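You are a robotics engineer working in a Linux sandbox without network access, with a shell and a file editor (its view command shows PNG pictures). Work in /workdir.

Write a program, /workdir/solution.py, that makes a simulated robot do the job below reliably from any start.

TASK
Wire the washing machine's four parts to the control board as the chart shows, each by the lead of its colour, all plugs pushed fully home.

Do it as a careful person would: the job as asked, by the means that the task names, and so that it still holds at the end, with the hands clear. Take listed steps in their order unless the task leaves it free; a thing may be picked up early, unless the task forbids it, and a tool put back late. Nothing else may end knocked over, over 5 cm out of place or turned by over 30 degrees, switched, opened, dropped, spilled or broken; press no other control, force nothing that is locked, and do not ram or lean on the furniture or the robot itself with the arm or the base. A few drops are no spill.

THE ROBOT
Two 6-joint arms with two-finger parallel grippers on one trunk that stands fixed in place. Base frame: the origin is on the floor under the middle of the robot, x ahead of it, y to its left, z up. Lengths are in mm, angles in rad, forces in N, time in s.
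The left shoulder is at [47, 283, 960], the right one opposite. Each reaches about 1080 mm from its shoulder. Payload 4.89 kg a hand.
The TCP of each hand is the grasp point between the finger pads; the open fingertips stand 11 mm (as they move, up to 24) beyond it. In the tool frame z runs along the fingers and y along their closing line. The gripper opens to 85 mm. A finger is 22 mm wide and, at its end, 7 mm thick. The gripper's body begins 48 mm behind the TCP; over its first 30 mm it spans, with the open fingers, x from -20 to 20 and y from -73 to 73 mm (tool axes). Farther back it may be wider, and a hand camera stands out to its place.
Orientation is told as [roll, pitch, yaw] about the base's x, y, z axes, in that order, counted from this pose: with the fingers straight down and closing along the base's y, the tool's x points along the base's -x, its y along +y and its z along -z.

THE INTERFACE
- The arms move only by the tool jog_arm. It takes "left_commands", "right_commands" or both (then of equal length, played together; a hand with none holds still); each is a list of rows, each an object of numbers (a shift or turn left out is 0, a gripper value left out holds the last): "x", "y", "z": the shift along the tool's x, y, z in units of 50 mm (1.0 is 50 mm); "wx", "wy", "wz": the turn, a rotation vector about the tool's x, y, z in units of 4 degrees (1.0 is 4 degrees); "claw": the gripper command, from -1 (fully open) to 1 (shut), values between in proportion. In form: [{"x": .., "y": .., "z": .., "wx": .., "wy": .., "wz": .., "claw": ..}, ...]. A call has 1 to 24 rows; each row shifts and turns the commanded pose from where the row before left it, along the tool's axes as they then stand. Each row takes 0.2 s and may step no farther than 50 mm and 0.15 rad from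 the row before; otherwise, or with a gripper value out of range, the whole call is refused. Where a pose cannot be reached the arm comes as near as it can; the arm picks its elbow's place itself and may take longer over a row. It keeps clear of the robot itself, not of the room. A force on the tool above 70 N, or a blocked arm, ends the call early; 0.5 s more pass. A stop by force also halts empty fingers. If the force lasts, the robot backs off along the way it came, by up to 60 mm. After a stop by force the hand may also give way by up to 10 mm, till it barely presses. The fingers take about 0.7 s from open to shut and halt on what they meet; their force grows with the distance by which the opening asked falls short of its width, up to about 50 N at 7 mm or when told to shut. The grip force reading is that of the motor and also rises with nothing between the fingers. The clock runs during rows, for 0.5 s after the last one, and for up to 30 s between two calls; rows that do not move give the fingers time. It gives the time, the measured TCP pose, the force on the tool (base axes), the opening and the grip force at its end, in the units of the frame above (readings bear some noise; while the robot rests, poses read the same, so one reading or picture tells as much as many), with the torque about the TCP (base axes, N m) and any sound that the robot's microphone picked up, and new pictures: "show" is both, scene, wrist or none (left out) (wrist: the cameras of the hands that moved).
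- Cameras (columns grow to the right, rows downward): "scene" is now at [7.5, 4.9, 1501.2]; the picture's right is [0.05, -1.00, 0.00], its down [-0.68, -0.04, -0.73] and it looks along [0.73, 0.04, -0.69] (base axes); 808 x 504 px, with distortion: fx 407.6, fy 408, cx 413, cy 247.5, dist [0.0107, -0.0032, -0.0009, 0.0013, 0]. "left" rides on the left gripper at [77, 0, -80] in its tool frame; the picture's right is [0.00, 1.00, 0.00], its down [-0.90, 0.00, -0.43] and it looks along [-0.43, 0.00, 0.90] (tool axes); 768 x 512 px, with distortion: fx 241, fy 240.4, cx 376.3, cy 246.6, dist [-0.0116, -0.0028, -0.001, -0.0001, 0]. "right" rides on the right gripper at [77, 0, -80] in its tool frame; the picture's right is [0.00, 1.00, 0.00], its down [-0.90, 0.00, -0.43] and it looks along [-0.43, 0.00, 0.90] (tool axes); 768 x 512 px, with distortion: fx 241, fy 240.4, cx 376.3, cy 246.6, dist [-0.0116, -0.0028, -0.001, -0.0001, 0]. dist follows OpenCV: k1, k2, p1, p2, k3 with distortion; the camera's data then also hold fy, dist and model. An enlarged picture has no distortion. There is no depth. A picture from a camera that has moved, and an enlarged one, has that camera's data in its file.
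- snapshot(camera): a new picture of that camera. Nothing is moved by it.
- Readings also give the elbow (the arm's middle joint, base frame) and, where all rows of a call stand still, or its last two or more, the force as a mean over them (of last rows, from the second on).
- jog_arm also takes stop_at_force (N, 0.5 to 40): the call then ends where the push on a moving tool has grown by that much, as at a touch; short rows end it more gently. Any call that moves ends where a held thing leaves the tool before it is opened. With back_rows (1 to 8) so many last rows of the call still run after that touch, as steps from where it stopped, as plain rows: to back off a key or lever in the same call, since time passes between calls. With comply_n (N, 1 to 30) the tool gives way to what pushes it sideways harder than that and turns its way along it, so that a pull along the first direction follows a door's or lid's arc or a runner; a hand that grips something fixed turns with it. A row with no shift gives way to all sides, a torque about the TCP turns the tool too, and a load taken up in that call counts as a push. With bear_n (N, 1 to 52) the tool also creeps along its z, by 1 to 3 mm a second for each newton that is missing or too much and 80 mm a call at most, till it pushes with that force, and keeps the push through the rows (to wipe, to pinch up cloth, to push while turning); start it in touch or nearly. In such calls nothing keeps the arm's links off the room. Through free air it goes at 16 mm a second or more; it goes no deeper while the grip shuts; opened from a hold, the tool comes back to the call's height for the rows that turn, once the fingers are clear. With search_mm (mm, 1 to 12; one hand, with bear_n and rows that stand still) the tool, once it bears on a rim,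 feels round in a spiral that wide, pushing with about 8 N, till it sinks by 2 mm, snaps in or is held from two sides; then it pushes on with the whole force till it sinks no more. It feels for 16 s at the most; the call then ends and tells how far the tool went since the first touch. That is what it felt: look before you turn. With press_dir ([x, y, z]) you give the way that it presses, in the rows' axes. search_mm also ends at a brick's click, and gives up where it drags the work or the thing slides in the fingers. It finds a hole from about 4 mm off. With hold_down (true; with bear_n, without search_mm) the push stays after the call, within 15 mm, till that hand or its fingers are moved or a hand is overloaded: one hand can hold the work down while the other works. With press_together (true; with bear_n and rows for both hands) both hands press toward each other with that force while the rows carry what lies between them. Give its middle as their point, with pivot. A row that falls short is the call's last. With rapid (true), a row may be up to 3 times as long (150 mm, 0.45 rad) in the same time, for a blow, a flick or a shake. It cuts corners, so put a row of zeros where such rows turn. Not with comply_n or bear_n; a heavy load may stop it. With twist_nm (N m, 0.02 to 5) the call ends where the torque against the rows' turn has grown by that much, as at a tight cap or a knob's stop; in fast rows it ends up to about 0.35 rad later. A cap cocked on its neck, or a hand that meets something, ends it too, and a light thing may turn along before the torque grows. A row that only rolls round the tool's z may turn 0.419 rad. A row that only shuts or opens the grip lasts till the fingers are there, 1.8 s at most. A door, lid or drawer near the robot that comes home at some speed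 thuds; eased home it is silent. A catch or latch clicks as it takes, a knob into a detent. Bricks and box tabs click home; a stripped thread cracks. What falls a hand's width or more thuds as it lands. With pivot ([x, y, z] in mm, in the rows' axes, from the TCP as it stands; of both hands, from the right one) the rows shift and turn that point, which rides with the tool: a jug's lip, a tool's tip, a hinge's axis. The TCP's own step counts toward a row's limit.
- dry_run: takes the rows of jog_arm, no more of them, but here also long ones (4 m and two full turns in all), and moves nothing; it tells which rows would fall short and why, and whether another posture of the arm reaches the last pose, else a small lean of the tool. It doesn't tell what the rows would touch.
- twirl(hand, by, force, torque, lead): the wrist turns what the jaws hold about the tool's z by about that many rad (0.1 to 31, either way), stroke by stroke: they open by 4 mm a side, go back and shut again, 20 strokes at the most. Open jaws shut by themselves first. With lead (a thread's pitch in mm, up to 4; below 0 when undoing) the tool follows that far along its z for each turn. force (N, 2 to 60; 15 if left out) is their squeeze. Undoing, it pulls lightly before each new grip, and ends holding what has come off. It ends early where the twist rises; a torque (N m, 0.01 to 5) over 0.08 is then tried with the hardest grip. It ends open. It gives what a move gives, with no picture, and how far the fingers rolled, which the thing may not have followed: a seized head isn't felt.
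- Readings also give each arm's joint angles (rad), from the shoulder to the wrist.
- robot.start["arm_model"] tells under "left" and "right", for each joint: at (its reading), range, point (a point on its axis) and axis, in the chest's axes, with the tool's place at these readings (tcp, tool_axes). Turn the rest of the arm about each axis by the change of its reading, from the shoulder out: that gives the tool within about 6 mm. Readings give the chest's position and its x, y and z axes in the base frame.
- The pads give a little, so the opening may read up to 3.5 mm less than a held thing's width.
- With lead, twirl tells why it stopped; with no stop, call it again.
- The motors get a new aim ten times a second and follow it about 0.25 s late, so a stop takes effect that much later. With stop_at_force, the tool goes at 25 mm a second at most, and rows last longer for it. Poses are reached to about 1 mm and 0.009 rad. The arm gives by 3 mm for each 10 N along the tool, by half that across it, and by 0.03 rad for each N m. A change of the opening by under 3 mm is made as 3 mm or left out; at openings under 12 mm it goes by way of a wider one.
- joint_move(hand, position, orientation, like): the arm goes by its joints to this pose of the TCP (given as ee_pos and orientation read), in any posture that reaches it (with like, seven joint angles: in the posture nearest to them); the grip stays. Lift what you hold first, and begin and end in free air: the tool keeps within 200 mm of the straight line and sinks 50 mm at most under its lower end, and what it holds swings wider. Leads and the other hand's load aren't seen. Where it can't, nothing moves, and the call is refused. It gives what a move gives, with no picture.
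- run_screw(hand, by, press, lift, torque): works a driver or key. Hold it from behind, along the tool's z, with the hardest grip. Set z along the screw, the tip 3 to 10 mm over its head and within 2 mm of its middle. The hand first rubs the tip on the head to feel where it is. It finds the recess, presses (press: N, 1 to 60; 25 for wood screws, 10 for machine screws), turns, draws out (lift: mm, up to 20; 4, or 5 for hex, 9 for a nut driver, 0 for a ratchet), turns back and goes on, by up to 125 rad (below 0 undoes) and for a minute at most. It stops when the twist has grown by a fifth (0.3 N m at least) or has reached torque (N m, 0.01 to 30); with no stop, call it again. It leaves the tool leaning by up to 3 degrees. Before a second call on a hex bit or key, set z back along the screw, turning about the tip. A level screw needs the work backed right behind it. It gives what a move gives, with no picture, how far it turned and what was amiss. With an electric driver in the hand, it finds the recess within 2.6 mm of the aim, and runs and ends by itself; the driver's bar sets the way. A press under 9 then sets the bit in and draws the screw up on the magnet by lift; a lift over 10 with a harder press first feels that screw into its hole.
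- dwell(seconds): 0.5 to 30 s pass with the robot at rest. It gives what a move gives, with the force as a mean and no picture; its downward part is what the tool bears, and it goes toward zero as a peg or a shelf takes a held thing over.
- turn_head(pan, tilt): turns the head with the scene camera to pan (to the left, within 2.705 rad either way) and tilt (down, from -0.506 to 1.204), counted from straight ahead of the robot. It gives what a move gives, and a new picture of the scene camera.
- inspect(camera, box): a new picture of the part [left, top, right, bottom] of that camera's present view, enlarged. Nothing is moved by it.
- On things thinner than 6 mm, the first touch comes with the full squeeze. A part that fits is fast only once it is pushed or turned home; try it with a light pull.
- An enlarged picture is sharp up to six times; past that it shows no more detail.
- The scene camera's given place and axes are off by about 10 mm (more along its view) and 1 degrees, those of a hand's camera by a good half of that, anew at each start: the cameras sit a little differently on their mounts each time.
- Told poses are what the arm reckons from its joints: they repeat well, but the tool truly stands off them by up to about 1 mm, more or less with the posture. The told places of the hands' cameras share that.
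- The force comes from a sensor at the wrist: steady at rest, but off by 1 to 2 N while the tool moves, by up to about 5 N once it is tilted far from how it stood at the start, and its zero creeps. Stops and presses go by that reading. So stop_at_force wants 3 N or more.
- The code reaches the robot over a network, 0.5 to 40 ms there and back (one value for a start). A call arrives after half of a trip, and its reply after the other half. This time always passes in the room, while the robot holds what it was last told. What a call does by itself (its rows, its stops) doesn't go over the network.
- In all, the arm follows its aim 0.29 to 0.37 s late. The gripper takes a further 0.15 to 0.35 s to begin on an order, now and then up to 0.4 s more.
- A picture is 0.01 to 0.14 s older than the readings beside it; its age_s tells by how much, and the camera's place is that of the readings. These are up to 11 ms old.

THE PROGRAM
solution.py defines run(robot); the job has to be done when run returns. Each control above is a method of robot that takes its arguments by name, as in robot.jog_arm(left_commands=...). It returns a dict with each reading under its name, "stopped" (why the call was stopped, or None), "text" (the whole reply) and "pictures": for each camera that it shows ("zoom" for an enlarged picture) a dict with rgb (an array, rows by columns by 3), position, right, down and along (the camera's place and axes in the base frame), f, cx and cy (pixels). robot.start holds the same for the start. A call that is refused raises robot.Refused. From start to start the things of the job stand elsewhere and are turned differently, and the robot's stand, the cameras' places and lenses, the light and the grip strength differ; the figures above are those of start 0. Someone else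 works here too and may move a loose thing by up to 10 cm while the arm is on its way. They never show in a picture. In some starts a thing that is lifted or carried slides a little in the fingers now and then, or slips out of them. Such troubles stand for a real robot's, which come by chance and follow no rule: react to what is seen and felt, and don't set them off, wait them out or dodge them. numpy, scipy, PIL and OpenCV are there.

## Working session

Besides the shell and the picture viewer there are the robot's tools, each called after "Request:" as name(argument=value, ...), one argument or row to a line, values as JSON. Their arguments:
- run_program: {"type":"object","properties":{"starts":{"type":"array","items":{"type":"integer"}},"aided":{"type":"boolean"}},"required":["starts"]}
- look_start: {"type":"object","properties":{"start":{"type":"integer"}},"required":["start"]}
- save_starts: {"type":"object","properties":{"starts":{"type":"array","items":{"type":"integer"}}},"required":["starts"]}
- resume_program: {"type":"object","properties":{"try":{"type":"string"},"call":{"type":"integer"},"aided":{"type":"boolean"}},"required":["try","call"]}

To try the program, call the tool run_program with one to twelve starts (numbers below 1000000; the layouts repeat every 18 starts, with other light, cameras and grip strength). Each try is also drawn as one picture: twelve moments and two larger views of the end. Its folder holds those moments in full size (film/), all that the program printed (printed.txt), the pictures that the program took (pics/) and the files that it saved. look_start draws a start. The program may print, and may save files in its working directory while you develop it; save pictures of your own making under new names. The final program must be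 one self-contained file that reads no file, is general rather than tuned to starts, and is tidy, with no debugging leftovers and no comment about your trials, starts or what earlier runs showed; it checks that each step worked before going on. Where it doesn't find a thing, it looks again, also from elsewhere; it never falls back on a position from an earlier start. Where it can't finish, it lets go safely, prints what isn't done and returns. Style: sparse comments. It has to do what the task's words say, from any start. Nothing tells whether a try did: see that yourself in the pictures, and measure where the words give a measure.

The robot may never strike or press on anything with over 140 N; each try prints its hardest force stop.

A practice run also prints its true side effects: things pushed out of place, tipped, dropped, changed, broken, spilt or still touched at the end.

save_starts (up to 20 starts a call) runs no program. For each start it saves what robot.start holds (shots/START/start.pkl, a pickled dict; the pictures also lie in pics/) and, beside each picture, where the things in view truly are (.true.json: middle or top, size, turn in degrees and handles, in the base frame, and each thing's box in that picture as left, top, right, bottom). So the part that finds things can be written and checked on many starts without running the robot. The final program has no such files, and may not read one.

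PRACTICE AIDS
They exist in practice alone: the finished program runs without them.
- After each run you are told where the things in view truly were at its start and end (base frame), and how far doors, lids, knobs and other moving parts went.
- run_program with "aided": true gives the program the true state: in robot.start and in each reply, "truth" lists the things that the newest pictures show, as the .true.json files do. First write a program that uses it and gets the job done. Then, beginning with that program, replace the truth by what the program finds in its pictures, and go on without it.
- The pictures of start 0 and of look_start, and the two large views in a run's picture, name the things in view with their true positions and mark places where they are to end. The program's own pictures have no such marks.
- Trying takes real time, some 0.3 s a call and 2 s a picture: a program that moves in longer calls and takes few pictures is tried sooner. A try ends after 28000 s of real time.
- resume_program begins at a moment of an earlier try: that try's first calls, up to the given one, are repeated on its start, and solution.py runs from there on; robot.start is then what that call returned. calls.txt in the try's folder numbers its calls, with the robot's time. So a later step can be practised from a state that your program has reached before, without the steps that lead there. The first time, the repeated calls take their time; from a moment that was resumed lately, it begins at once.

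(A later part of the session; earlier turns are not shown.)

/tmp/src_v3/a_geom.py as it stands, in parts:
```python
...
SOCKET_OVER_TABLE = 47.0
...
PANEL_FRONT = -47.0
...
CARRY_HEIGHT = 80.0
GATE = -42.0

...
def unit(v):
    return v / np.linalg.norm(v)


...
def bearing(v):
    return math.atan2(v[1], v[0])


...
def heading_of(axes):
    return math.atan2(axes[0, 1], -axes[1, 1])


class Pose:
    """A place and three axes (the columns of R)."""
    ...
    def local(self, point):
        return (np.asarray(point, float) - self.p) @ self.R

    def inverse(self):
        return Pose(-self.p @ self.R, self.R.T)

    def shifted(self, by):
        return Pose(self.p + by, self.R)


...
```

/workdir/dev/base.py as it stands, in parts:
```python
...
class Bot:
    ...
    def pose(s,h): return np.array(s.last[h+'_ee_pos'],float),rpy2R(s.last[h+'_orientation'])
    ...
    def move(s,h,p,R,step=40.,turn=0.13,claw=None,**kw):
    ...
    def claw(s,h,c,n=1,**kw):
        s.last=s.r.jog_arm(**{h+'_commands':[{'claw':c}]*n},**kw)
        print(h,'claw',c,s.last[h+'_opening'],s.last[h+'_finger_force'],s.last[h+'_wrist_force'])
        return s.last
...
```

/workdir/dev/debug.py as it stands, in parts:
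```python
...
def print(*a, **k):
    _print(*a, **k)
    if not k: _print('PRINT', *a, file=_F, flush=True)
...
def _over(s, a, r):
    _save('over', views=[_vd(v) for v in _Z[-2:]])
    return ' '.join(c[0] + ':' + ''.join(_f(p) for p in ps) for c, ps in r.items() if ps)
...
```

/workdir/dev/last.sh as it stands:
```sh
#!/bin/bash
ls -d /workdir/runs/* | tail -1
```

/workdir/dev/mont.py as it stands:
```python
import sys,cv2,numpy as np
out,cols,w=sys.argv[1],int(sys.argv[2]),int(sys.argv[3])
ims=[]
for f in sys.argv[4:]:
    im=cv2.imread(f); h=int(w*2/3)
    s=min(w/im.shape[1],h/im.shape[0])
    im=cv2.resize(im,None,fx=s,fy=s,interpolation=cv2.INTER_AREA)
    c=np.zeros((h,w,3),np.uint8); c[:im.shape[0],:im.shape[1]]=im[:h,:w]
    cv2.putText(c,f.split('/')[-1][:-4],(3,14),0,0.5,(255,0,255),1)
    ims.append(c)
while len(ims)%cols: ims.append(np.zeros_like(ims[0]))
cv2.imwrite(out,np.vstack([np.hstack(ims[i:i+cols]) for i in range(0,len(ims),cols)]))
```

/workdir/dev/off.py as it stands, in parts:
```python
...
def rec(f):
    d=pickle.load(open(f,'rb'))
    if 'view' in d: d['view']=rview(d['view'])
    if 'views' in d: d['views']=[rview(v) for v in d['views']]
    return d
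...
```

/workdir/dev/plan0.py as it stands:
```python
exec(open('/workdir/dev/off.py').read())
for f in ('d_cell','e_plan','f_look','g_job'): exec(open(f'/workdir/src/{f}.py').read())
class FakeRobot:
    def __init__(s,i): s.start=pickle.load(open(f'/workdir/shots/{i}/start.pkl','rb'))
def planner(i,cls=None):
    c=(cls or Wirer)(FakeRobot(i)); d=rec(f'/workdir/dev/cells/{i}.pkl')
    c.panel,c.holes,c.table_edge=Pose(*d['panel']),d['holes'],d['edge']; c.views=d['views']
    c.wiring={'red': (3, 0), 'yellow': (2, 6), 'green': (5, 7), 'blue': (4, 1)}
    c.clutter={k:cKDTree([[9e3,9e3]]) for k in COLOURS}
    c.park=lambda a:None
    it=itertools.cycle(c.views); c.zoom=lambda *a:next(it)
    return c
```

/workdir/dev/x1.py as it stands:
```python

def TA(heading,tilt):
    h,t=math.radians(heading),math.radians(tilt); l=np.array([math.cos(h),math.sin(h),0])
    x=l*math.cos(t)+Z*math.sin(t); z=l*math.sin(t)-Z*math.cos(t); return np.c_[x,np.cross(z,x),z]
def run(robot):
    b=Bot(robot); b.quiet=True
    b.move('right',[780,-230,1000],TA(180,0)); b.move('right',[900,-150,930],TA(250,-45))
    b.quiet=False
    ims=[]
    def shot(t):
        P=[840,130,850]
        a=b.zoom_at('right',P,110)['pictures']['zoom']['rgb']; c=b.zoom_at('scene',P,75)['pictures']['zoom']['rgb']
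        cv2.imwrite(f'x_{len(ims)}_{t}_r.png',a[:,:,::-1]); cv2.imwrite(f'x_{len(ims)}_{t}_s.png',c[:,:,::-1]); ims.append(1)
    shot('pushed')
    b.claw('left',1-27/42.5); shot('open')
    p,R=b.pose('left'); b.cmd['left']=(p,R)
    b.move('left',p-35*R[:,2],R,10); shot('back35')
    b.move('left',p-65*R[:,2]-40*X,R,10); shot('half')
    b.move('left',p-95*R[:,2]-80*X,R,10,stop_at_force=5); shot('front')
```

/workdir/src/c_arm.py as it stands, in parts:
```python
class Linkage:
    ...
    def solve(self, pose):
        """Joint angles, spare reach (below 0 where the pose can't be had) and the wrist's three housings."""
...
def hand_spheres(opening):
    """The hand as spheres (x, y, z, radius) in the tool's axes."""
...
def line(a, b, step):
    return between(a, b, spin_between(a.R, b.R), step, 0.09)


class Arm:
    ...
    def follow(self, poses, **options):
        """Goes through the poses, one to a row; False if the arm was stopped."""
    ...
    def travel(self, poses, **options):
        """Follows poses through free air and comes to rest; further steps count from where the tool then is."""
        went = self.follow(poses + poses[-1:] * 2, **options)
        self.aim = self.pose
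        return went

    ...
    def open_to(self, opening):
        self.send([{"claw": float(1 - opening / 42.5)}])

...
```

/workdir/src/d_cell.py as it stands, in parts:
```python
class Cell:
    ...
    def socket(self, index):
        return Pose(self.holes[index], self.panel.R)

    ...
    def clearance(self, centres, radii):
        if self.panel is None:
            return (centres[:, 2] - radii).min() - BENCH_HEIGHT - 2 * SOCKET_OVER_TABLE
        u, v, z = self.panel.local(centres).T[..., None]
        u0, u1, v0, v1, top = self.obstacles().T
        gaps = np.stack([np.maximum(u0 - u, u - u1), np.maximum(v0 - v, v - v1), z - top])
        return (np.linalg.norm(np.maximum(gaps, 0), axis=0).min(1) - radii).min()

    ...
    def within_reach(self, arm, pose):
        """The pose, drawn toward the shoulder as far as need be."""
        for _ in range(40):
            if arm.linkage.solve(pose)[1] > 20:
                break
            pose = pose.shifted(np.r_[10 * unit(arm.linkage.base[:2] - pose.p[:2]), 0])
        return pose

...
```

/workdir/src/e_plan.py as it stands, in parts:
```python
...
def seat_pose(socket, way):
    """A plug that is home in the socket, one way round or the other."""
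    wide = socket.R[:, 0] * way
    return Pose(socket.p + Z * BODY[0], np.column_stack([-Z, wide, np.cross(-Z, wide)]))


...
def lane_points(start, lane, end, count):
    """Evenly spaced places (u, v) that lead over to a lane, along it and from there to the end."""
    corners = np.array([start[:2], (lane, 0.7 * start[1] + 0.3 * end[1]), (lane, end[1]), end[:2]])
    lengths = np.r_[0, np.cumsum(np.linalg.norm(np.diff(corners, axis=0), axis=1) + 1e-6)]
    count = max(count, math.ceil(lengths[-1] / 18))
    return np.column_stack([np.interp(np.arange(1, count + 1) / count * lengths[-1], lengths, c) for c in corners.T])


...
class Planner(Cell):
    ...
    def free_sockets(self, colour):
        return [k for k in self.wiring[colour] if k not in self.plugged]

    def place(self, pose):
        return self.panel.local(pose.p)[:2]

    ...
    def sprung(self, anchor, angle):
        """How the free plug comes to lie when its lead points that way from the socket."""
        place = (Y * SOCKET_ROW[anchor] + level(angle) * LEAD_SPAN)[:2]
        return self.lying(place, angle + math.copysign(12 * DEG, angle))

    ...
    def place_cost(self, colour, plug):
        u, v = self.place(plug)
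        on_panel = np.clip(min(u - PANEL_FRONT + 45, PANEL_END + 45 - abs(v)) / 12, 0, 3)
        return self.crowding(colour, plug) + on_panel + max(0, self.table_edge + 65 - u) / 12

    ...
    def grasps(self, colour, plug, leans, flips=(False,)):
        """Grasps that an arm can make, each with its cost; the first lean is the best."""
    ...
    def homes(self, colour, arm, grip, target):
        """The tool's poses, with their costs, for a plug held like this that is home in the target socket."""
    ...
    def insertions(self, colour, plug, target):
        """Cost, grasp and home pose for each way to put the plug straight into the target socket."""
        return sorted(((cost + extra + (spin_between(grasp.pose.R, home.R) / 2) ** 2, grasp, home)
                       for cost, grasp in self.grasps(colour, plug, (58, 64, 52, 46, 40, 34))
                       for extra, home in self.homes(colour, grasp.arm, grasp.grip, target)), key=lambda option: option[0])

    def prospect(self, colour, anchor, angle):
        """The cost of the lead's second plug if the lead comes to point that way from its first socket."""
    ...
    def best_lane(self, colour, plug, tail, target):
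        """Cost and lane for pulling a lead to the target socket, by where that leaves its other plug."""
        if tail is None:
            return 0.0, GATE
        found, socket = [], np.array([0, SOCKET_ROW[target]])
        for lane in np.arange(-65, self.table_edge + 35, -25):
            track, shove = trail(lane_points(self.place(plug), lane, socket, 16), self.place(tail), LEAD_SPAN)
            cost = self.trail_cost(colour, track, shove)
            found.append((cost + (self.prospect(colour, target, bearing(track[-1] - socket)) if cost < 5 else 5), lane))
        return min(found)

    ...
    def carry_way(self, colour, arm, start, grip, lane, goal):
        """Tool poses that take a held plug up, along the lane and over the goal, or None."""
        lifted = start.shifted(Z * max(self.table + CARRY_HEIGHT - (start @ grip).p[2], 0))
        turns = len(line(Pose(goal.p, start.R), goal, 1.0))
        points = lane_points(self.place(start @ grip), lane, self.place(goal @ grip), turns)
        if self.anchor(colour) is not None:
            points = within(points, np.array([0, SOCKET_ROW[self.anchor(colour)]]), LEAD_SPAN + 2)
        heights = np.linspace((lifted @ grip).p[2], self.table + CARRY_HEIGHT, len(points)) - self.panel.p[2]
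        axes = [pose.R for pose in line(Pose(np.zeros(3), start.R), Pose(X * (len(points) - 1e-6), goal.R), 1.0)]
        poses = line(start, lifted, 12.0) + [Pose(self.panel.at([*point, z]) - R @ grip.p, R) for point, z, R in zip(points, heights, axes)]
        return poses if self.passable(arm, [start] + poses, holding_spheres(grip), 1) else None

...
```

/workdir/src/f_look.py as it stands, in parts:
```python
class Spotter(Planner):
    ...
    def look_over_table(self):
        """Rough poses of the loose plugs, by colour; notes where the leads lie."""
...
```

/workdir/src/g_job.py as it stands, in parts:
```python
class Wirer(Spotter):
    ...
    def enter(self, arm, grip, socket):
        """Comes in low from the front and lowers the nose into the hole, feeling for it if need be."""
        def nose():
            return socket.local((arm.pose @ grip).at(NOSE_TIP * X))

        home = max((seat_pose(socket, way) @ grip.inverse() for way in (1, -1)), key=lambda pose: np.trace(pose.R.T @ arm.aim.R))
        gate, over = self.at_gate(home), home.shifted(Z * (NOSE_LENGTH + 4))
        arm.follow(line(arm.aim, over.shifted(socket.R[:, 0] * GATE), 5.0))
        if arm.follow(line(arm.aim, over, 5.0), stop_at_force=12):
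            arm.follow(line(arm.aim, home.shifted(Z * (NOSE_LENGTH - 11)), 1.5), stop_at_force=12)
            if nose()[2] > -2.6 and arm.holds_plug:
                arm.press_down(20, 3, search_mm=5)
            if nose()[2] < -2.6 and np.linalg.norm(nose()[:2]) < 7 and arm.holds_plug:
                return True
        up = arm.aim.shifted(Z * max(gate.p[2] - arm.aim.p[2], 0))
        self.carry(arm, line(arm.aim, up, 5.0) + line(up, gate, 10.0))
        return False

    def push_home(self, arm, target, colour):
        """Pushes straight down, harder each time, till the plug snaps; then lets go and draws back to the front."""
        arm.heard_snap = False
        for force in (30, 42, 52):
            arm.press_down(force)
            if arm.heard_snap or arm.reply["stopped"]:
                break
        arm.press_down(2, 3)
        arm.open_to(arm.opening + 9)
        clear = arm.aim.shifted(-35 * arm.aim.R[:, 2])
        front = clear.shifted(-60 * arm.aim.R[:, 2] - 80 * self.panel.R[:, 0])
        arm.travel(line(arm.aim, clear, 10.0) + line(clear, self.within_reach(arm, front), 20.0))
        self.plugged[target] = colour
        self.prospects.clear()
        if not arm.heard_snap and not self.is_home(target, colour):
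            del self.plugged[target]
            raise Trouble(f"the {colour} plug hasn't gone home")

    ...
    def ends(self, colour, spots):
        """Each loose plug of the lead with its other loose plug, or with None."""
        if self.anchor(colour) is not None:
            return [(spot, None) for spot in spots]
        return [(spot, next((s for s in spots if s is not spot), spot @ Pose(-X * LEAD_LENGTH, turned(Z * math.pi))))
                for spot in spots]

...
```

View /workdir/v/a.png

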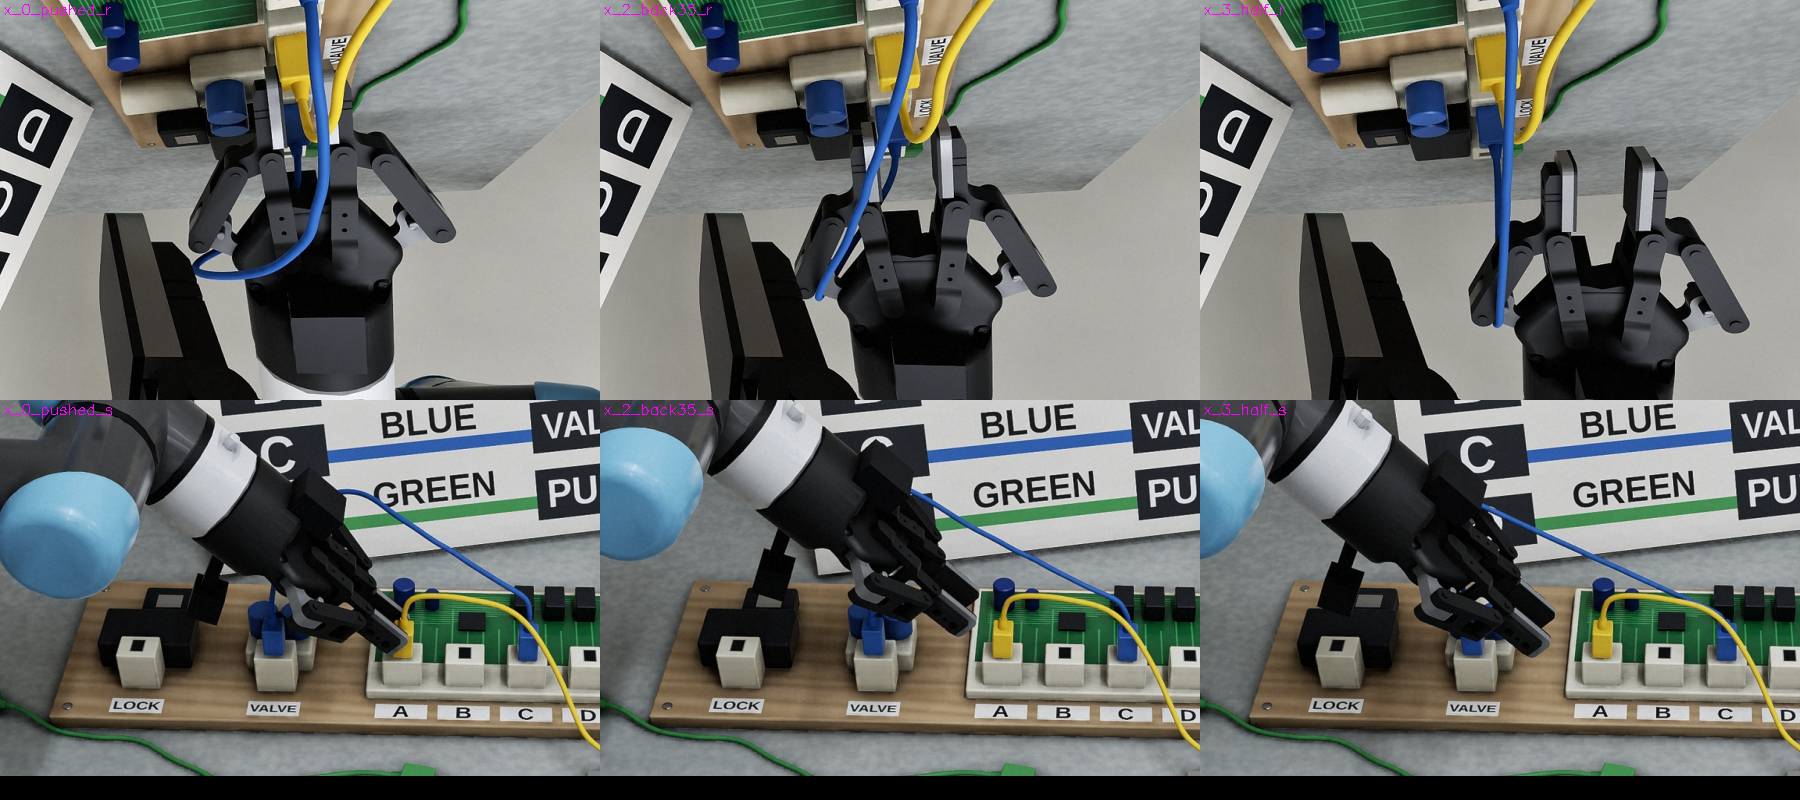

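```bash
cd /workdir && python3 - <<'EOF'
s=open('dev/x1.py').read()
i=s.index("    shot('pushed')")
s=s[:i]+'''    b.claw('left',1-27/42.5)
    p,R=b.pose('left'); b.cmd['left']=(p,R)
    for k,d in enumerate(([-2,15,13],[-30,15,13],[-55,10,-10],[-90,5,-15],[-130,5,-15],[-130,5,60])):
        b.move('left',p+d,R,5,stop_at_force=6)
        if k in (1,2,3): shot(str(k))
'''
open('dev/x1.py','w').write(s)
EOF
cat dev/base.py dev/x1.py > solution.py
```

```text
(no output)
```

Request:
resume_program(
  try="014_start9",
  call=110,
)

```text
start 9: the program ran to its end; ended at 249 s after 21 calls; force stops 0; side effects: none; picture: runs/016_start9/film.png
truly, at the start (base frame, mm): red lead middle [754.0, -276.0, 743.0]; red plug middle [745.0, -100.0, 747.0], turned 3.0 degrees; red plug middle [763.0, -452.0, 747.0], turned -177.0 degrees; blue lead middle [640.0, 180.0, 743.0]; blue plug middle [641.0, 356.0, 747.0], turned 0.0 degrees; blue plug middle [640.0, 3.0, 747.0], turned 180.0 degrees; yellow lead middle [680.0, -173.0, 743.0]; yellow plug middle [688.0, 4.0, 747.0], turned -2.0 degrees; yellow plug middle [673.0, -349.0, 747.0], turned 178.0 degrees; green lead middle [766.0, 218.0, 743.0]; green plug middle [817.0, 388.0, 747.0], turned -13.0 degrees; green plug middle [740.0, 44.0, 747.0], turned 167.0 degrees
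truly, at the end (base frame, mm): red lead middle [754.0, -276.0, 743.0]; red plug middle [745.0, -100.0, 747.0], turned 3.0 degrees; red plug middle [763.0, -452.0, 747.0], turned -177.0 degrees; blue lead middle [836.0, 70.0, 876.0]; blue plug middle [840.0, 160.0, 796.0], turned 0.0 degrees; blue plug middle [840.0, -34.0, 796.0], turned 180.0 degrees; yellow lead middle [788.0, -54.0, 799.0]; yellow plug middle [840.0, 61.0, 796.0], turned 0.0 degrees; yellow plug middle [699.0, -191.0, 748.0], turned 143.0 degrees; green lead middle [766.0, 218.0, 743.0]; green plug middle [817.0, 388.0, 747.0], turned -13.0 degrees; green plug middle [740.0, 44.0, 747.0], turned 167.0 degrees; wiring chart middle [1126.0, 45.0, 873.0], turned -77.0 degrees
left claw 0.3647058823529412 26.8 0.1 [-0.6, 0.0, 0.5]
left -> [838.   94.8 831.4] err [-0.2 -1.9 -1.8] [ 0.4 -0.  -0.4] F [-0.7, -0.1, -0.6] t 236.4 
left -> [810.   94.8 831.4] err [-0.2 -1.4 -1.7] [ 0.52 -0.01 -0.52] F [0.0, 0.3, 0.3] t 238.2 
left -> [785.   89.8 808.4] err [-0.3 -1.6 -1.5] [ 0.52 -0.   -0.4 ] F [-0.4, 0.0, 0.2] t 240.3 
left -> [750.   84.8 803.4] err [-0.8 -0.2 -1.7] [ 0.52 -0.01 -0.52] F [0.1, 0.3, -0.1] t 242.6 
left -> [710.   84.8 803.4] err [-0.7 -0.5 -1.7] [ 0.51 -0.09 -0.38] F [-0.1, 0.3, -0.3] t 245.0 
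left -> [710.   84.8 878.4] err [-0.8 -0.1 -1.4] [ 0.52 -0.01 -0.52] F [-0.7, 0.1, -0.4] t 248.6
```

```bash
cd /workdir && R=$(dev/last.sh); python3 dev/mont.py v/a.png 3 500 $R/x_*_r.png $R/x_*_s.png
```

```text
(no output)
```

View /workdir/v/a.png

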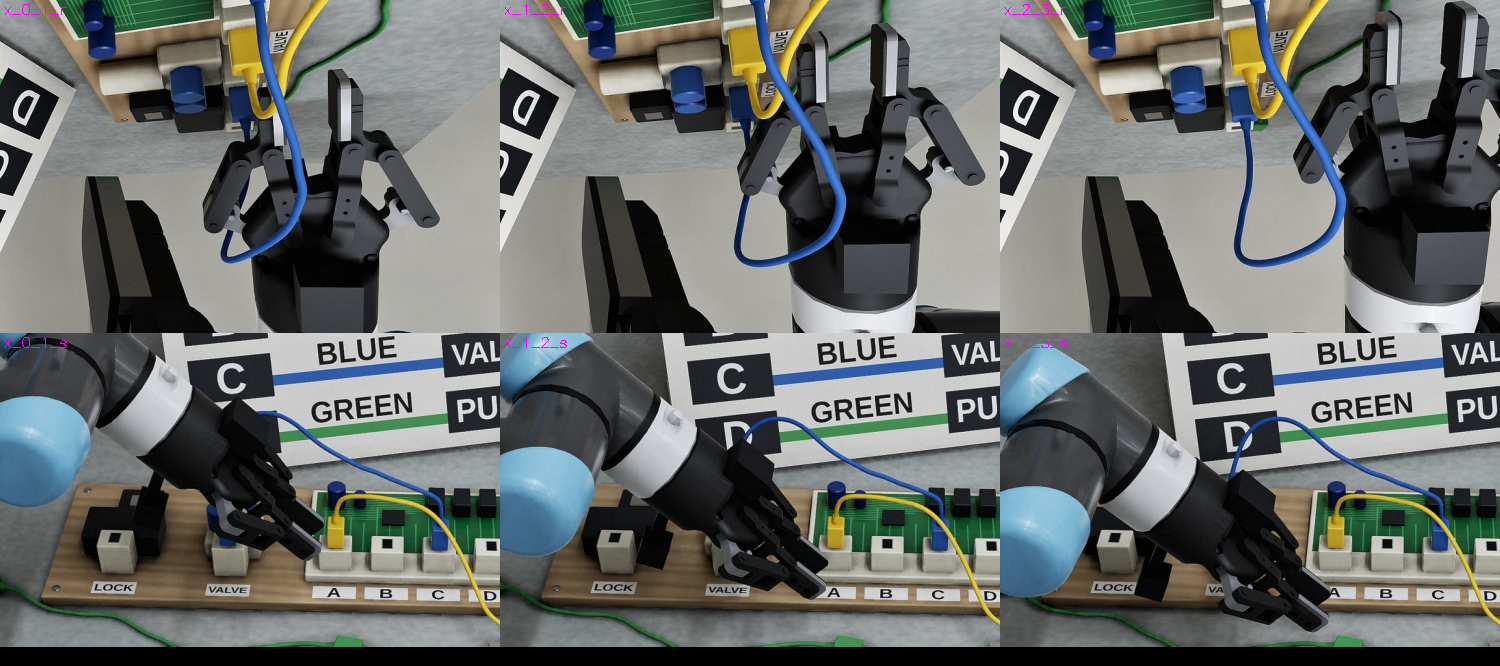

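```bash
cd /workdir && python3 - <<'EOF'
p='/workdir/src/a_geom.py'; s=open(p).read()
s=s.replace("GATE = -42.0","GATE = -95.0")
open(p,'w').write(s)
p='/workdir/src/e_plan.py'; s=open(p).read()
s=s.replace("np.arange(-65, self.table_edge + 35, -25)","np.arange(GATE, self.table_edge + 35, -24)")
s=s.replace('''        lifted = start.shifted(Z * max(self.table + CARRY_HEIGHT - (start @ grip).p[2], 0))
        turns = len(line(Pose(goal.p, start.R), goal, 1.0))
        points = lane_points(self.place(start @ grip), lane, self.place(goal @ grip), turns)
''','''        u, _, z = self.panel.local((start @ grip).p)
        forward = min(GATE - u, 0) if u < PANEL_FRONT else 0
        lifted = start.shifted(self.panel.R @ [forward, 0, max(CARRY_HEIGHT - SOCKET_OVER_TABLE - z, 0)])
        turns = len(line(Pose(goal.p, start.R), goal, 1.0))
        points = lane_points(self.place(lifted @ grip), lane, self.place(goal @ grip), turns)
''')
open(p,'w').write(s)
p='/workdir/src/g_job.py'; s=open(p).read()
s=s.replace('''        arm.open_to(arm.opening + 9)
        clear = arm.aim.shifted(-35 * arm.aim.R[:, 2])
        front = clear.shifted(-60 * arm.aim.R[:, 2] - 80 * self.panel.R[:, 0])
        arm.travel(line(arm.aim, clear, 10.0) + line(clear, self.within_reach(arm, front), 20.0))
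        self.plugged[target] = colour
        self.prospects.clear()
''','''        self.plugged[target] = colour
        self.prospects.clear()
        self.back_out(arm)
''')
s=s.replace('''    def push_home(self''','''    def back_out(self, arm):
        """Leaves a plug low and to the front: on the way up, a knuckle would hook the leads that arch over it."""
        arm.open_to(arm.opening + 9)
        start, ahead = arm.aim, self.panel.R[:, 0]
        outward = 15 * unit(-start.R[:, 2] * [1, 1, 0])
        corners = [start] + [start.shifted(outward + ahead * u + Z * z) for u, z in ((-2, 14), (-30, 14), (-55, -6), (-120, -6))]
        arm.travel([pose for a, b in zip(corners, corners[1:]) for pose in line(a, b, 5.0)], stop_at_force=10)

    def push_home(self''')
s=s.replace("        arm.follow(line(arm.aim, over.shifted(socket.R[:, 0] * GATE), 5.0))\n","        arm.follow(line(arm.aim, over.shifted(socket.R[:, 0] * (GATE + 20)), 8.0))\n")
open(p,'w').write(s)
EOF
./build.sh
```

```text
(no output)
```

Request:
run_program(
  starts=[9],
  aided=true,
)

```text
start 9: the program ran to its end; ended at 682 s after 311 calls; force stops 0; side effects: none; picture: runs/017_start9/film.png
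truly, at the start (base frame, mm): red lead middle [754.0, -276.0, 743.0]; red plug middle [745.0, -100.0, 747.0], turned 3.0 degrees; red plug middle [763.0, -452.0, 747.0], turned -177.0 degrees; blue lead middle [640.0, 180.0, 743.0]; blue plug middle [641.0, 356.0, 747.0], turned 0.0 degrees; blue plug middle [640.0, 3.0, 747.0], turned 180.0 degrees; yellow lead middle [680.0, -173.0, 743.0]; yellow plug middle [688.0, 4.0, 747.0], turned -2.0 degrees; yellow plug middle [673.0, -349.0, 747.0], turned 178.0 degrees; green lead middle [766.0, 218.0, 743.0]; green plug middle [817.0, 388.0, 747.0], turned -13.0 degrees; green plug middle [740.0, 44.0, 747.0], turned 167.0 degrees
truly, at the end (base frame, mm): red lead middle [839.0, 140.0, 863.0]; red plug middle [840.0, 264.0, 796.0], turned 0.0 degrees; red plug middle [840.0, 14.0, 796.0], turned 179.0 degrees; blue lead middle [882.0, 72.0, 854.0]; blue plug middle [840.0, 160.0, 796.0], turned 0.0 degrees; blue plug middle [840.0, -34.0, 796.0], turned 180.0 degrees; yellow lead middle [840.0, -67.0, 829.0]; yellow plug middle [840.0, 62.0, 796.0], turned 0.0 degrees; yellow plug middle [840.0, -181.0, 796.0], turned 180.0 degrees; green lead middle [857.0, -164.0, 866.0]; green plug middle [840.0, -82.0, 796.0], turned 180.0 degrees; green plug middle [840.0, -280.0, 796.0], turned 180.0 degrees
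{0: 'red', 1: 'blue', 2: 'yellow', 3: 'red', 4: 'blue', 5: 'green', 6: 'yellow', 7: 'green'}
```

```bash
cd /workdir; R=$(dev/last.sh); cut -c1-190 $R/trace.txt | grep -v '\] 2 \[' | tail -n +19
```

```text
[83 179s] enter  -> True tip [ 0.7  0.9 -6.5] spare 138
      [84] 30 [839.9 177.1 819.6] F [-8.   2.2 29.2] o 18.0 heard: snap
[88 190s] push_home  -> 1 snap True
[91 195s] look_over_table  -> r:(-77,-439,8|-85,-1,-1)(-94,-92,8|93,0,-0) y:(-166,-336,8|-91,0,-0)(-152,11,8|87,0,0) g:(-24,397,8|79,0,0)(-99,57,8|-102,0,0)
[91 195s] ATTEMPT (yellow, (-152,11,8|87,0,0), (-166,-336,8|-91,0,-0))
[97 209s] locate ((-152,12,8|88,0,-1), 0.70) err [ 0.7 -0.2  0.5] true -2.0 90 [740.0, 755.0]
[97 209s] Move(1.1 l46w18 2)
[101 219s] look_again  -> [-0.  -0.7  0. ] 0.81 err [ 0.7 -0.9  0.5] true -2.0 90 [740.0, 755.0]
[104 224s] pick  -> l46w18 open 18.0 F 46.7 dgrip [0.1 0.  0.1]
[107 230s] measure_grip  -> [-0.9  0.  26.8] 44.0 => [-0.4  0.7 27.3] 44.0 0.74 open 18.0 err [ 1.1 -0.   0.3] true -1.0 1 [792.0, 838.0]
[110 238s] enter  -> True tip [ 0.1 -0.4 -5.6] spare 128
      [111] 30 [840.3  80.7 817.6] F [-4.5  3.4 25.9] o 18.0 heard: snap
[115 251s] push_home  -> 2 snap True
[118 256s] look_over_table  -> r:(-77,-439,7|-86,0,-0)(-94,-93,8|93,0,0) y:(-140,-178,8|-132,0,0) g:(-24,397,7|79,0,0)(-99,57,8|-103,0,0)
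[118 256s] ATTEMPT (yellow, (-140,-178,8|-132,0,0), None)
[124 265s] locate ((-141,-178,9|-128,-4,-180), 0.77) err [ 0.4 -1.1 -0.3] true 142.0 86 [739.0, 757.0]
[124 265s] Move(0.4 r52w18 6)
[127 273s] look_again  -> [-0.5 -0.2  0. ] 0.90 err [-0.1 -1.3 -0.3] true 142.0 86 [739.0, 757.0]
[130 279s] pick  -> r52w18 open 18.0 F 46.6 dgrip [-0.2  0.   0.1]
[133 285s] measure_grip  -> [-2.6  0.  26.5] 38.0 => [-2.6 -0.5 26.6] 38.0 0.85 open 18.0 err [-0.1 -0.8 -1.1] true -180.0 0 [795.0, 840.0]
[136 294s] enter  -> True tip [ 0.7  0.  -7.2] spare 145
      [137] 30 [ 839.8 -200.   816.9] F [-4.8  1.6 24.1] o 18.0 heard: snap
[141 306s] push_home  -> 6 snap True
[144 311s] look_over_table  -> r:(-77,-439,8|-85,-1,-1)(-94,-93,7|93,0,-0) g:(-24,397,8|78,0,0)(-99,57,7|-102,0,-0)
[144 311s] ATTEMPT (red, (-94,-93,7|93,0,-0), (-77,-439,8|-85,-1,-1))
[150 324s] locate ((-94,-92,8|93,0,-1), 0.72) err [ 0.6 -0.1  0.1] true 3.0 90 [740.0, 755.0]
[150 324s] Move(2.4 r15w18 (-160,320,8|95,-0,0))
[153 334s] look_again  -> [-0.3 -0.7 -0. ] 0.83 err [ 0.3 -0.7  0.1] true 3.0 90 [740.0, 755.0]
[156 339s] pick  -> r15w18 open 18.0 F 46.5 dgrip [-0.1 -0.   0. ]
[161 352s] lay_down  -> 
[165 360s] look_over_table  -> r:(-159,322,8|98,0,0)(-125,-22,8|-86,-0,-0) y:(103,-78,20|-111,0,-0) g:(-24,397,8|78,-0,1)(-99,57,7|-102,0,-0)
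[165 360s] ATTEMPT (red, (-125,-22,8|-86,-0,-0), (-159,322,8|98,0,0))
[171 372s] locate ((-125,-21,8|-87,-0,1), 0.75) err [ 0.5 -0.7  0.2] true -177.0 90 [740.0, 755.0]
[171 372s] Move(0.7 r52w18 3)
[175 381s] look_again  -> [-0.6 -0.2 -0. ] 0.88 err [-0.2 -0.9  0.2] true -177.0 90 [740.0, 755.0]
[178 386s] pick  -> r52w18 open 18.0 F 47.2 dgrip [-0.3 -0.  -0.6]
[181 392s] measure_grip  -> [-2.7 -0.  25.8] 38.0 => [-3.2 -0.5 25.1] 38.0 0.90 open 18.0 err [-0.2 -0.  -0.8] true 180.0 1 [795.0, 841.0]
[184 401s] enter  -> True tip [ 0.1  0.5 -7.7] spare 102
      [185] 30 [840.3  -5.3 815.2] F [-6.9 -0.2 28.3] o 18.0 heard: snap
[189 413s] push_home  -> 3 snap True
[192 418s] look_over_table  -> r:(-136,277,8|120,0,0) g:(-24,397,8|78,0,0)(-99,57,7|-102,0,0)
[192 418s] ATTEMPT (red, (-136,277,8|120,0,0), None)
[198 427s] locate ((-137,277,8|120,0,0), 0.66) err [ 0.6 -0.3  0.2] true 30.0 90 [740.0, 755.0]
[198 427s] Move(0.1 l58w18 0)
[201 436s] look_again  -> [ 0.1 -0.3 -0. ] 0.82 err [ 0.7 -0.6  0.2] true 30.0 90 [740.0, 755.0]
[204 441s] pick  -> l58w18 open 18.0 F 47.4 dgrip [-0.6 -0.   0.1]
[207 448s] measure_grip  -> [-4.4 -0.  25.7] 32.0 => [-4.   0.9 26.3] 32.0 0.66 open 18.0 err [0.5 0.  0.1] true 0.0 1 [793.0, 838.0]
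[210 456s] enter  -> True tip [ 0.6 -0.4 -6.5] spare 145
      [211] 30 [840.3 281.6 818.8] F [-8.1  2.  26.9] o 18.0 heard: snap
[215 468s] push_home  -> 0 snap True
[218 473s] look_over_table  -> g:(-24,397,8|78,0,0)(-99,57,7|-102,0,0)
[218 473s] ATTEMPT (green, (-99,57,7|-102,0,0), (-24,397,8|78,0,0))
[224 485s] locate ((-99,57,8|-103,0,1), 0.63) err [ 0.8 -1.2  0.1] true 167.0 90 [740.0, 755.0]
[224 485s] Move(3.9 r15w18 (-160,-320,8|-98,-0,0))
[229 500s] look_again  -> [-0.5 -0.2 -0. ] 0.77 err [ 0.2 -1.4  0.1] true 167.0 90 [740.0, 755.0]
[232 505s] pick  -> r15w18 open 18.0 F 46.7 dgrip [-0.2  0.  -0.4]
[237 519s] lay_down  -> 
[240 523s] look_over_table  -> g:(-159,-321,7|-96,0,-0)(-129,23,7|89,-0,0)
[240 523s] ATTEMPT (green, (-159,-321,7|-96,0,-0), (-129,23,7|89,-0,0))
[246 533s] locate ((-159,-320,8|-96,-0,1), 0.69) err [ 0.6 -0.5  0.4] true 174.0 90 [740.0, 755.0]
[246 533s] Move(3.0 r58w18 7)
[250 543s] look_again  -> [-0.6 -0.3 -0. ] 0.84 err [-0.  -0.8  0.3] true 174.0 90 [740.0, 755.0]
[253 548s] pick  -> r58w18 open 18.0 F 47.3 dgrip [ 0.6 -0.   0.2]
[256 554s] measure_grip  -> [-3.2 -0.  25.9] 32.0 => [-3.5 -0.3 25.3] 32.0 0.82 open 18.0 err [-0.1 -0.3 -0.5] true 180.0 0 [795.0, 840.0]
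[259 562s] enter  -> True tip [ 0.   0.7 -7.3] spare 145
      [260] 30 [ 839.8 -297.5  817.2] F [-5.7  0.6 25.7] o 18.0 heard: snap
[264 574s] push_home  -> 7 snap True
[267 579s] look_over_table  -> g:(-111,-1,7|118,0,-0)
[267 579s] ATTEMPT (green, (-111,-1,7|118,0,-0), None)
[273 588s] locate ((-111,-0,8|118,-0,-0), 0.68) err [0.1 0.  0.2] true 28.0 90 [740.0, 755.0]
[273 588s] Move(3.7 r58w18 5)
[276 597s] look_again  -> [-0.3  0.  -0. ] 0.79 err [-0.2  0.1  0.2] true 28.0 90 [740.0, 755.0]
[279 602s] pick  -> r58w18 open 18.0 F 46.6 dgrip [-0.1 -0.  -0.6]
[282 612s] measure_grip  -> [-3.9 -0.  25.1] 32.0 => [-3.4  0.  25.9] 32.0 0.82 open 18.0 err [-0.5 -0.1 -1.2] true 179.0 1 [794.0, 839.0]
[285 621s] enter  -> True tip [-0.1  1.  -7.9] spare 124
      [286] 30 [840.  -99.5 817.5] F [-6.9 -0.7 28.3] o 18.0 heard: snap
[290 633s] push_home  -> 5 snap True
[293 642s] gap_under  -> 0 0.15 0.76
[293 642s] is_home (0, red) -> True
[295 646s] gap_under  -> 1 0.33 0.77
[295 646s] is_home (1, blue) -> True
[297 650s] gap_under  -> 2 -0.05 0.66
[297 650s] is_home (2, yellow) -> True
[299 654s] gap_under  -> 3 -0.08 0.80
[299 654s] is_home (3, red) -> True
[302 665s] gap_under  -> 4 0.08 0.82
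[302 665s] is_home (4, blue) -> True
[304 669s] gap_under  -> 5 -0.69 0.70
[304 669s] is_home (5, green) -> True
[306 673s] gap_under  -> 6 -0.16 0.81
[306 673s] is_home (6, yellow) -> True
[308 677s] gap_under  -> 7 -0.03 0.78
[308 677s] is_home (7, green) -> True
[311 682s] look_over_table  -> g:(127,-275,20|-104,-0,0)(41,-78,20|-77,-0,-0)
PRINT {0: 'red', 1: 'blue', 2: 'yellow', 3: 'red', 4: 'blue', 5: 'green', 6: 'yellow', 7: 'green'}
```

View /workdir/runs/017_start9/film.png

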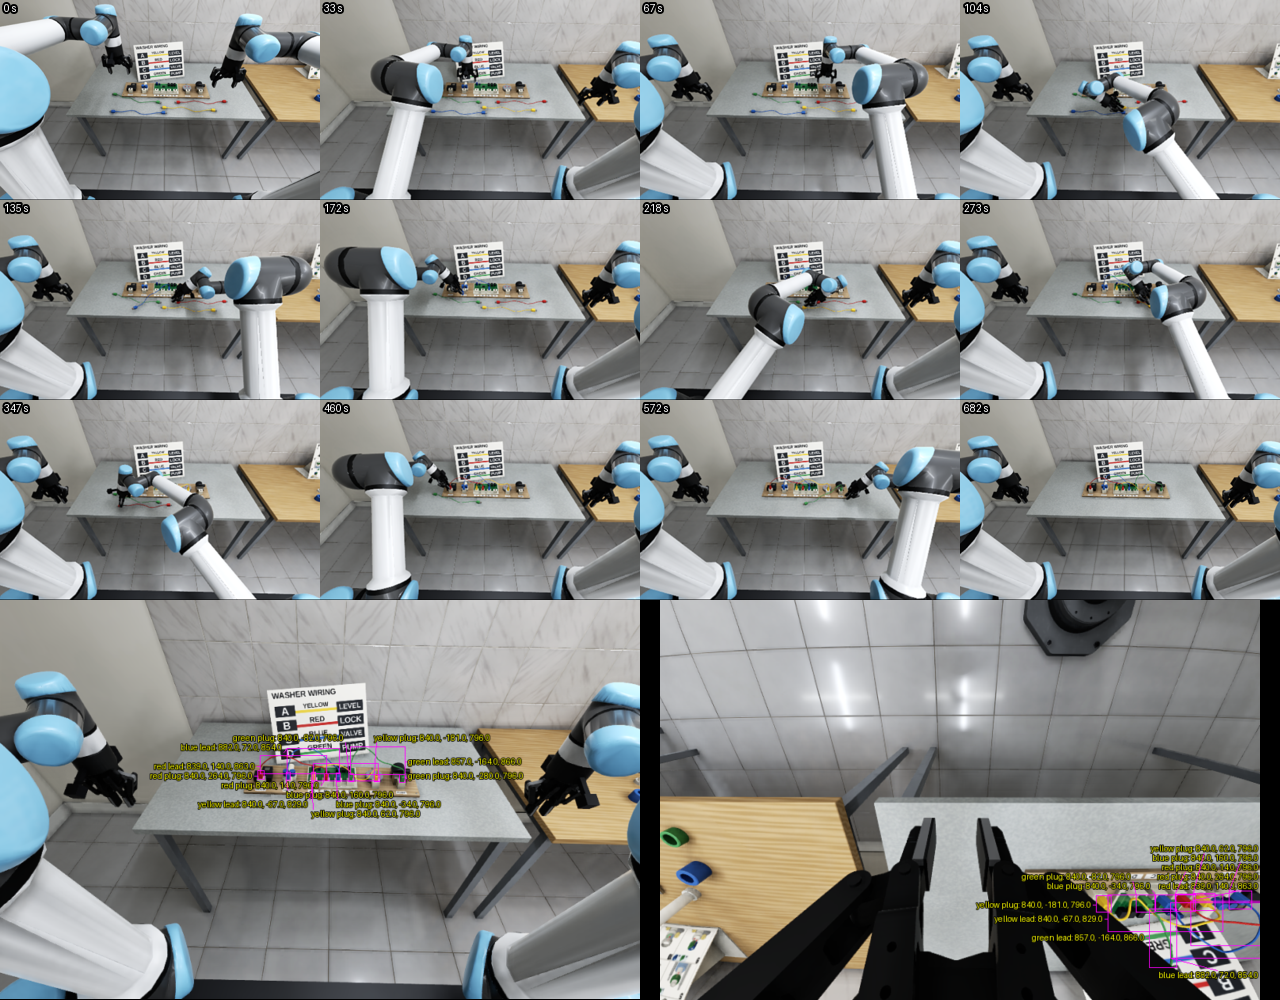

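```bash
cd /workdir && cat >> dev/plan0.py <<'EOF'
def from_run(run,call):
    c=planner(int(run.split('start')[1])%18)
    fs=sorted(glob.glob(f'/workdir/runs/{run}/rec_*_over.pkl'))
    for f in (fs[0],[f for f in fs if int(f.split('_')[-2])<=call][-1]):
        d=rec(f); c.panel,c.holes,c.table_edge,c.plugged=Pose(*d['panel']),d['holes'],d['edge'],d['plugged']; c.views=d['views']
        it=itertools.cycle(c.views); c.zoom=lambda *a:next(it)
        sp=c.look_over_table()
    return c,sp
def pp(c,P): 
    u,v=c.place(P); return f"({u:.0f},{v:.0f},{bearing(c.panel.R.T@P.R[:,0])/DEG:.0f})"
EOF
cat > /tmp/q.py <<'EOF'
exec(open('/workdir/dev/plan0.py').read())
c,sp=from_run('017_start9',240)
print(c.plugged)
for plug,tail in c.ends('green',sp['green']):
    print(pp(c,plug))
    for t in c.free_sockets('green'):
        print('  target',t,c.best_lane('green',plug,tail,t),[(round(x[0],1),x[1].kind) for x in c.insertions('green',plug,t)[:4]])
for a in range(-150,-105,5): print(a,c.prospect('green',5,a*DEG),c.place_cost('green',c.sprung(5,a*DEG)))
print(c.clutter['green'].data.min(0),c.clutter['green'].data.max(0),len(c.clutter['green'].data))
EOF
python3 /tmp/q.py
```

```text
{4: 'blue', 1: 'blue', 2: 'yellow', 6: 'yellow', 3: 'red', 0: 'red'}
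(-159,-321,-96)
  target 5 (np.float64(12.862683593421215), np.float64(-95.0)) [(np.float64(2.0), ('right', 58, False)), (np.float64(2.2), ('right', 64, False)), (np.float64(2.2), ('right', 52, False)), (2.3, ('left', 58, False))]
  target 7 (np.float64(3.0), np.float64(-191.0)) [(0.0, ('right', 58, False)), (0.2, ('right', 64, False)), (0.2, ('right', 52, False)), (0.4, ('right', 46, False))]
(-129,23,89)
  target 5 (np.float64(1.0085417348347208), np.float64(-95.0)) [(np.float64(4.4), ('right', 58, False)), (np.float64(4.6), ('right', 64, False)), (np.float64(4.6), ('right', 52, False)), (np.float64(4.8), ('right', 46, False))]
  target 7 (np.float64(13.684606216029925), np.float64(-95.0)) [(np.float64(2.0), ('right', 58, False)), (np.float64(2.2), ('right', 64, False)), (np.float64(2.2), ('right', 52, False)), (np.float64(2.4), ('right', 46, False))]
-150 6.652740194267379 6.229588521006167
-145 5.5120095637279185 5.143689026028315
-140 4.206100272671346 3.9133629322563195
-135 2.7953992633767735 2.5479737641550195
-130 1.2638343335139801 1.0579129577381654
-125 0.1870731729265122 0.0
-120 0.13433628212593837 0.0
-115 0.10501748105749234 0.0
-110 0.2779820594653974 0.0
[10000. 10000.] [10000. 10000.] 1
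```

```bash
cd /workdir && cat > /tmp/q.py <<'EOF'
exec(open('/workdir/dev/plan0.py').read())
c,sp=from_run('017_start9',240)
plug=sp['green'][1]
for cost,g in c.grasps('green',plug,(58,64,52,46,40,34)):
    print(g.kind,round(cost,2),[round(x[0],1) for x in c.homes('green',g.arm,g.grip,5)])
    if g.arm.name=='left':
        for way in (1,-1):
            pose = seat_pose(c.socket(5), way) @ g.grip.inverse()
            if heading_of(pose.R)>0:
                for p in (pose,pose.shifted(-35*pose.R[:,2])):
                    S=hand_spheres(30); cl=[c.clearance(p.at(s[None,:3]),s[3:]) for s in S]
                    print('    ',c.panel.local(p.p),g.arm.linkage.solve(p)[1],min(cl),S[np.argmin(cl)],c.panel.local(p.at(S[np.argmin(cl),:3])))
EOF
python3 /tmp/q.py
```

```text
('left', 52, False) 0.83 []
     [  0.01 -53.91  31.35] 75.83747134286693 -3.7859172445151827 [ 83.   0. -90.  19.] [ 0.01 66.91 51.17]
     [  0.01 -32.36  58.93] 82.7574442176001 14.301336364707623 [  7.5 -18.5  13.    3.5] [-18.49 -34.45  44.07]
('left', 46, False) 0.62 []
     [  0.01 -52.81  30.61] 83.79103916634824 -17.30708209878037 [ 83.   0. -90.  19.] [ 0.01 69.42 37.69]
     [  0.01 -28.49  55.79] 92.29100103733538 12.168143859876954 [  7.5 -18.5  20.    3.5] [-18.49 -36.99  36.19]
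('left', 40, False) 0.62 []
     [  0.01 -51.97  29.6 ] 89.92645352243733 -19.0 [ 83.   0. -90.  19.] [ 0.01 70.33 23.86]
     [  0.01 -25.16  52.09] 99.92214056503133 4.540368177385673 [ 83.   0. -90.  19.] [ 0.01 97.14 46.36]
('left', 34, False) 0.8 []
     [  0.01 -51.41  28.32] 93.96022755034983 -19.0 [ 83.   0. -90.  19.] [ 0.01 69.62  9.84]
     [  0.01 -22.39  47.9 ] 105.4121755889696 0.6359373688231607 [ 83.   0. -90.  19.] [ 0.01 98.63 29.41]
('right', 58, False) 0.0 [np.float64(2.0)]
('right', 64, False) 0.2 [np.float64(2.0)]
('right', 52, False) 0.2 [np.float64(2.0)]
('right', 46, False) 0.4 [np.float64(2.0)]
('right', 40, False) 0.6 [np.float64(2.0)]
('right', 34, False) 0.8 []
```

```bash
cd /workdir && cat > /tmp/q.py <<'EOF'
exec(open('/workdir/dev/plan0.py').read())
for i in (1,3,6,10,16):
    c=planner(i); print('==',i,c.panel.p[:2].round(),c.table_edge)
    for col,(b,p) in c.wiring.items():
        for anchor,target in ((b,p),(p,b)):
            c.plugged={k:cc for cc,ks in c.wiring.items() for k in ks if k!=target and (cc!='yellow' or col=='yellow')}
            side=np.sign(SOCKET_ROW[target]-SOCKET_ROW[anchor]); out=[]
            for ang in (113,120,127):
                plug=c.sprung(anchor,side*ang*DEG); o=[]
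                for cost,g in c.grasps(col,plug,(58,46,40,34,28,22,16),(False,True)):
                    for extra,home in c.homes(col,g.arm,g.grip,target):
                        o.append(f"{g.arm.name[0]}{g.kind[1]}{'f' if g.kind[2] else ''}{'X' if extra>1.5 else ''}")
                o=[x for x in o if not('f' in x and x.replace('f','') in o)]
                out.append(' '.join(o[:4]))
            print(f'  {col[0]} {anchor}->{target}',' | '.join(out))
EOF
python3 /tmp/q.py
```

```text
== 1 [ 891. -111.] -233.0
  r 3->0 l34 l34fX l28 l28fX | l34 l34fX l28 l28fX | l40 l40fX l34 l34fX
  r 0->3 l46f l40f l34f | l46f l40f l34f | l46f l40f l34f
  y 2->6 r46 r40 r34fX | r46 r46fX r40 r40fX | r46 r46fX r40 r40fX
  y 6->2 r34f | r58X r46f r40f r34f | r58X r46f r40f r34f
  g 5->7 r58 r58X r46 r46X | r58 r58X r46 r46X | r58 r58X r46 r46X
  g 7->5 r58X r46X r46f r40X | r58X r46X r46f r40X | r58X r46X r46f r40X
  b 4->1 r34f | r40f r34f | l34fX r46f r40f r34f
  b 1->4 r34fX r28fX r22fX | r40 r40fX r34fX r28fX | l22f r40 r40fX r34fX
== 3 [890.  39.] -232.0
  r 3->0 l46X l46 l40X l40 | l46X l46 l40X l40 | l46X l46 l40X l40
  r 0->3 l58X l46f l40f l34f | l58X l46f l40f l34f | l58X l46f l40f l34f
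  y 2->6  | l34f r34fX | l40f l34f r34fX
  y 6->2 r34f | r40f r34f | l34fX r46f r40f r34f
  g 5->7 r46 r46fX r40 r40fX | r46 r46fX r40 r40fX | r46 r46fX r40 r40fX
  g 7->5 r58X r46X r46f r40X | r58X r46X r46f r40X | r58X r46X r46f r40X
  b 4->1 l46 l46fX l40 l40fX | l46 l46fX l40 l40fX | l46 l46fX l40 l40fX
  b 1->4 l46X l40X l34f l28f | l58X l46X l46f l40X | l58X l46X l46f l40X
== 6 [890. -61.] -231.0
  r 3->0 l40 l34 l34fX l28 | l40 l40fX l34 l34fX | l40 l40fX l34 l34fX
  r 0->3 l58X l46f l40f l34f | l58X l46f l40f l34f | l58X l46f l40f l34f
  y 2->6 r40 r34fX | r46 r46fX r40 r40fX | r46 r46fX r40 r40fX
  y 6->2 r34f | r58X r46f r40f r34f | r58X r46f r40f r34f
  g 5->7 r58 r58X r46 r46X | r58 r58X r46 r46X | r58 r58X r46 r46X
  g 7->5 r58X r46X r46f r40X | r58X r46X r46f r40X | r58X r46X r46f r40X
  b 4->1 l34fX | l34fX | l40 l40fX l34fX r34f
  b 1->4 r28fX r22fX | l34f l28f l22f r34fX | l40X l40f l34f l28f
== 10 [890. -12.] -232.0
  r 3->0 l46X l46 l40 l34 | l46X l46 l40 l40fX | l46X l46 l40 l40fX
  r 0->3 l58X l46f l40f l34f | l58X l46f l40f l34f | l58X l46f l40f l34f
  y 2->6 r34fX | r40 r40fX r34fX | r40 r40fX r34fX
  y 6->2 r34f | r46f r40f r34f | r46f r40f r34f
  g 5->7 r46 r46X r40 r40X | r46 r46X r40 r40X | r58 r58X r46 r46X
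  g 7->5 r58X r46X r46f r40X | r58X r46X r46f r40X | r58X r46X r46f r40X
  b 4->1 l40 l40fX l34fX | l40 l40fX l34fX | l46 l46fX l40 l40fX
  b 1->4 l46X l40X l34f l28f | l46X l46f l40X l40f | l46X l46f l40X l40f
== 16 [841.  90.] -231.0
  r 3->0 l46X l46 l40X l40 | l58X l58 l46X l46 | l58X l58 l46X l46
  r 0->3 l58X l46f l40f l34f | l58 l58X l46f l40f | l58 l58X l46f l40f
  y 2->6 l34f r34fX | l58X l46f l40f l34f | l58X l46f l40f l34f
  y 6->2 l46 l40 l34fX r34f | l46 l46fX l40 l40fX | l46 l46fX l40 l40fX
  g 5->7 r46 r46X r40 r40fX | l28f l22f r58 r58X | l40X l40f l34f l28f
  g 7->5 l34fX r58X r46X r46f | l34fX r58X r46X r46f | l34fX r58X r46X r46f
  b 4->1 l58X l58 l46 l46fX | l58X l58 l46 l46fX | l58X l58 l46 l46fX
  b 1->4 l46X l40X l34f l28f | l58X l46X l46f l40X | l58X l46X l46f l40X
```

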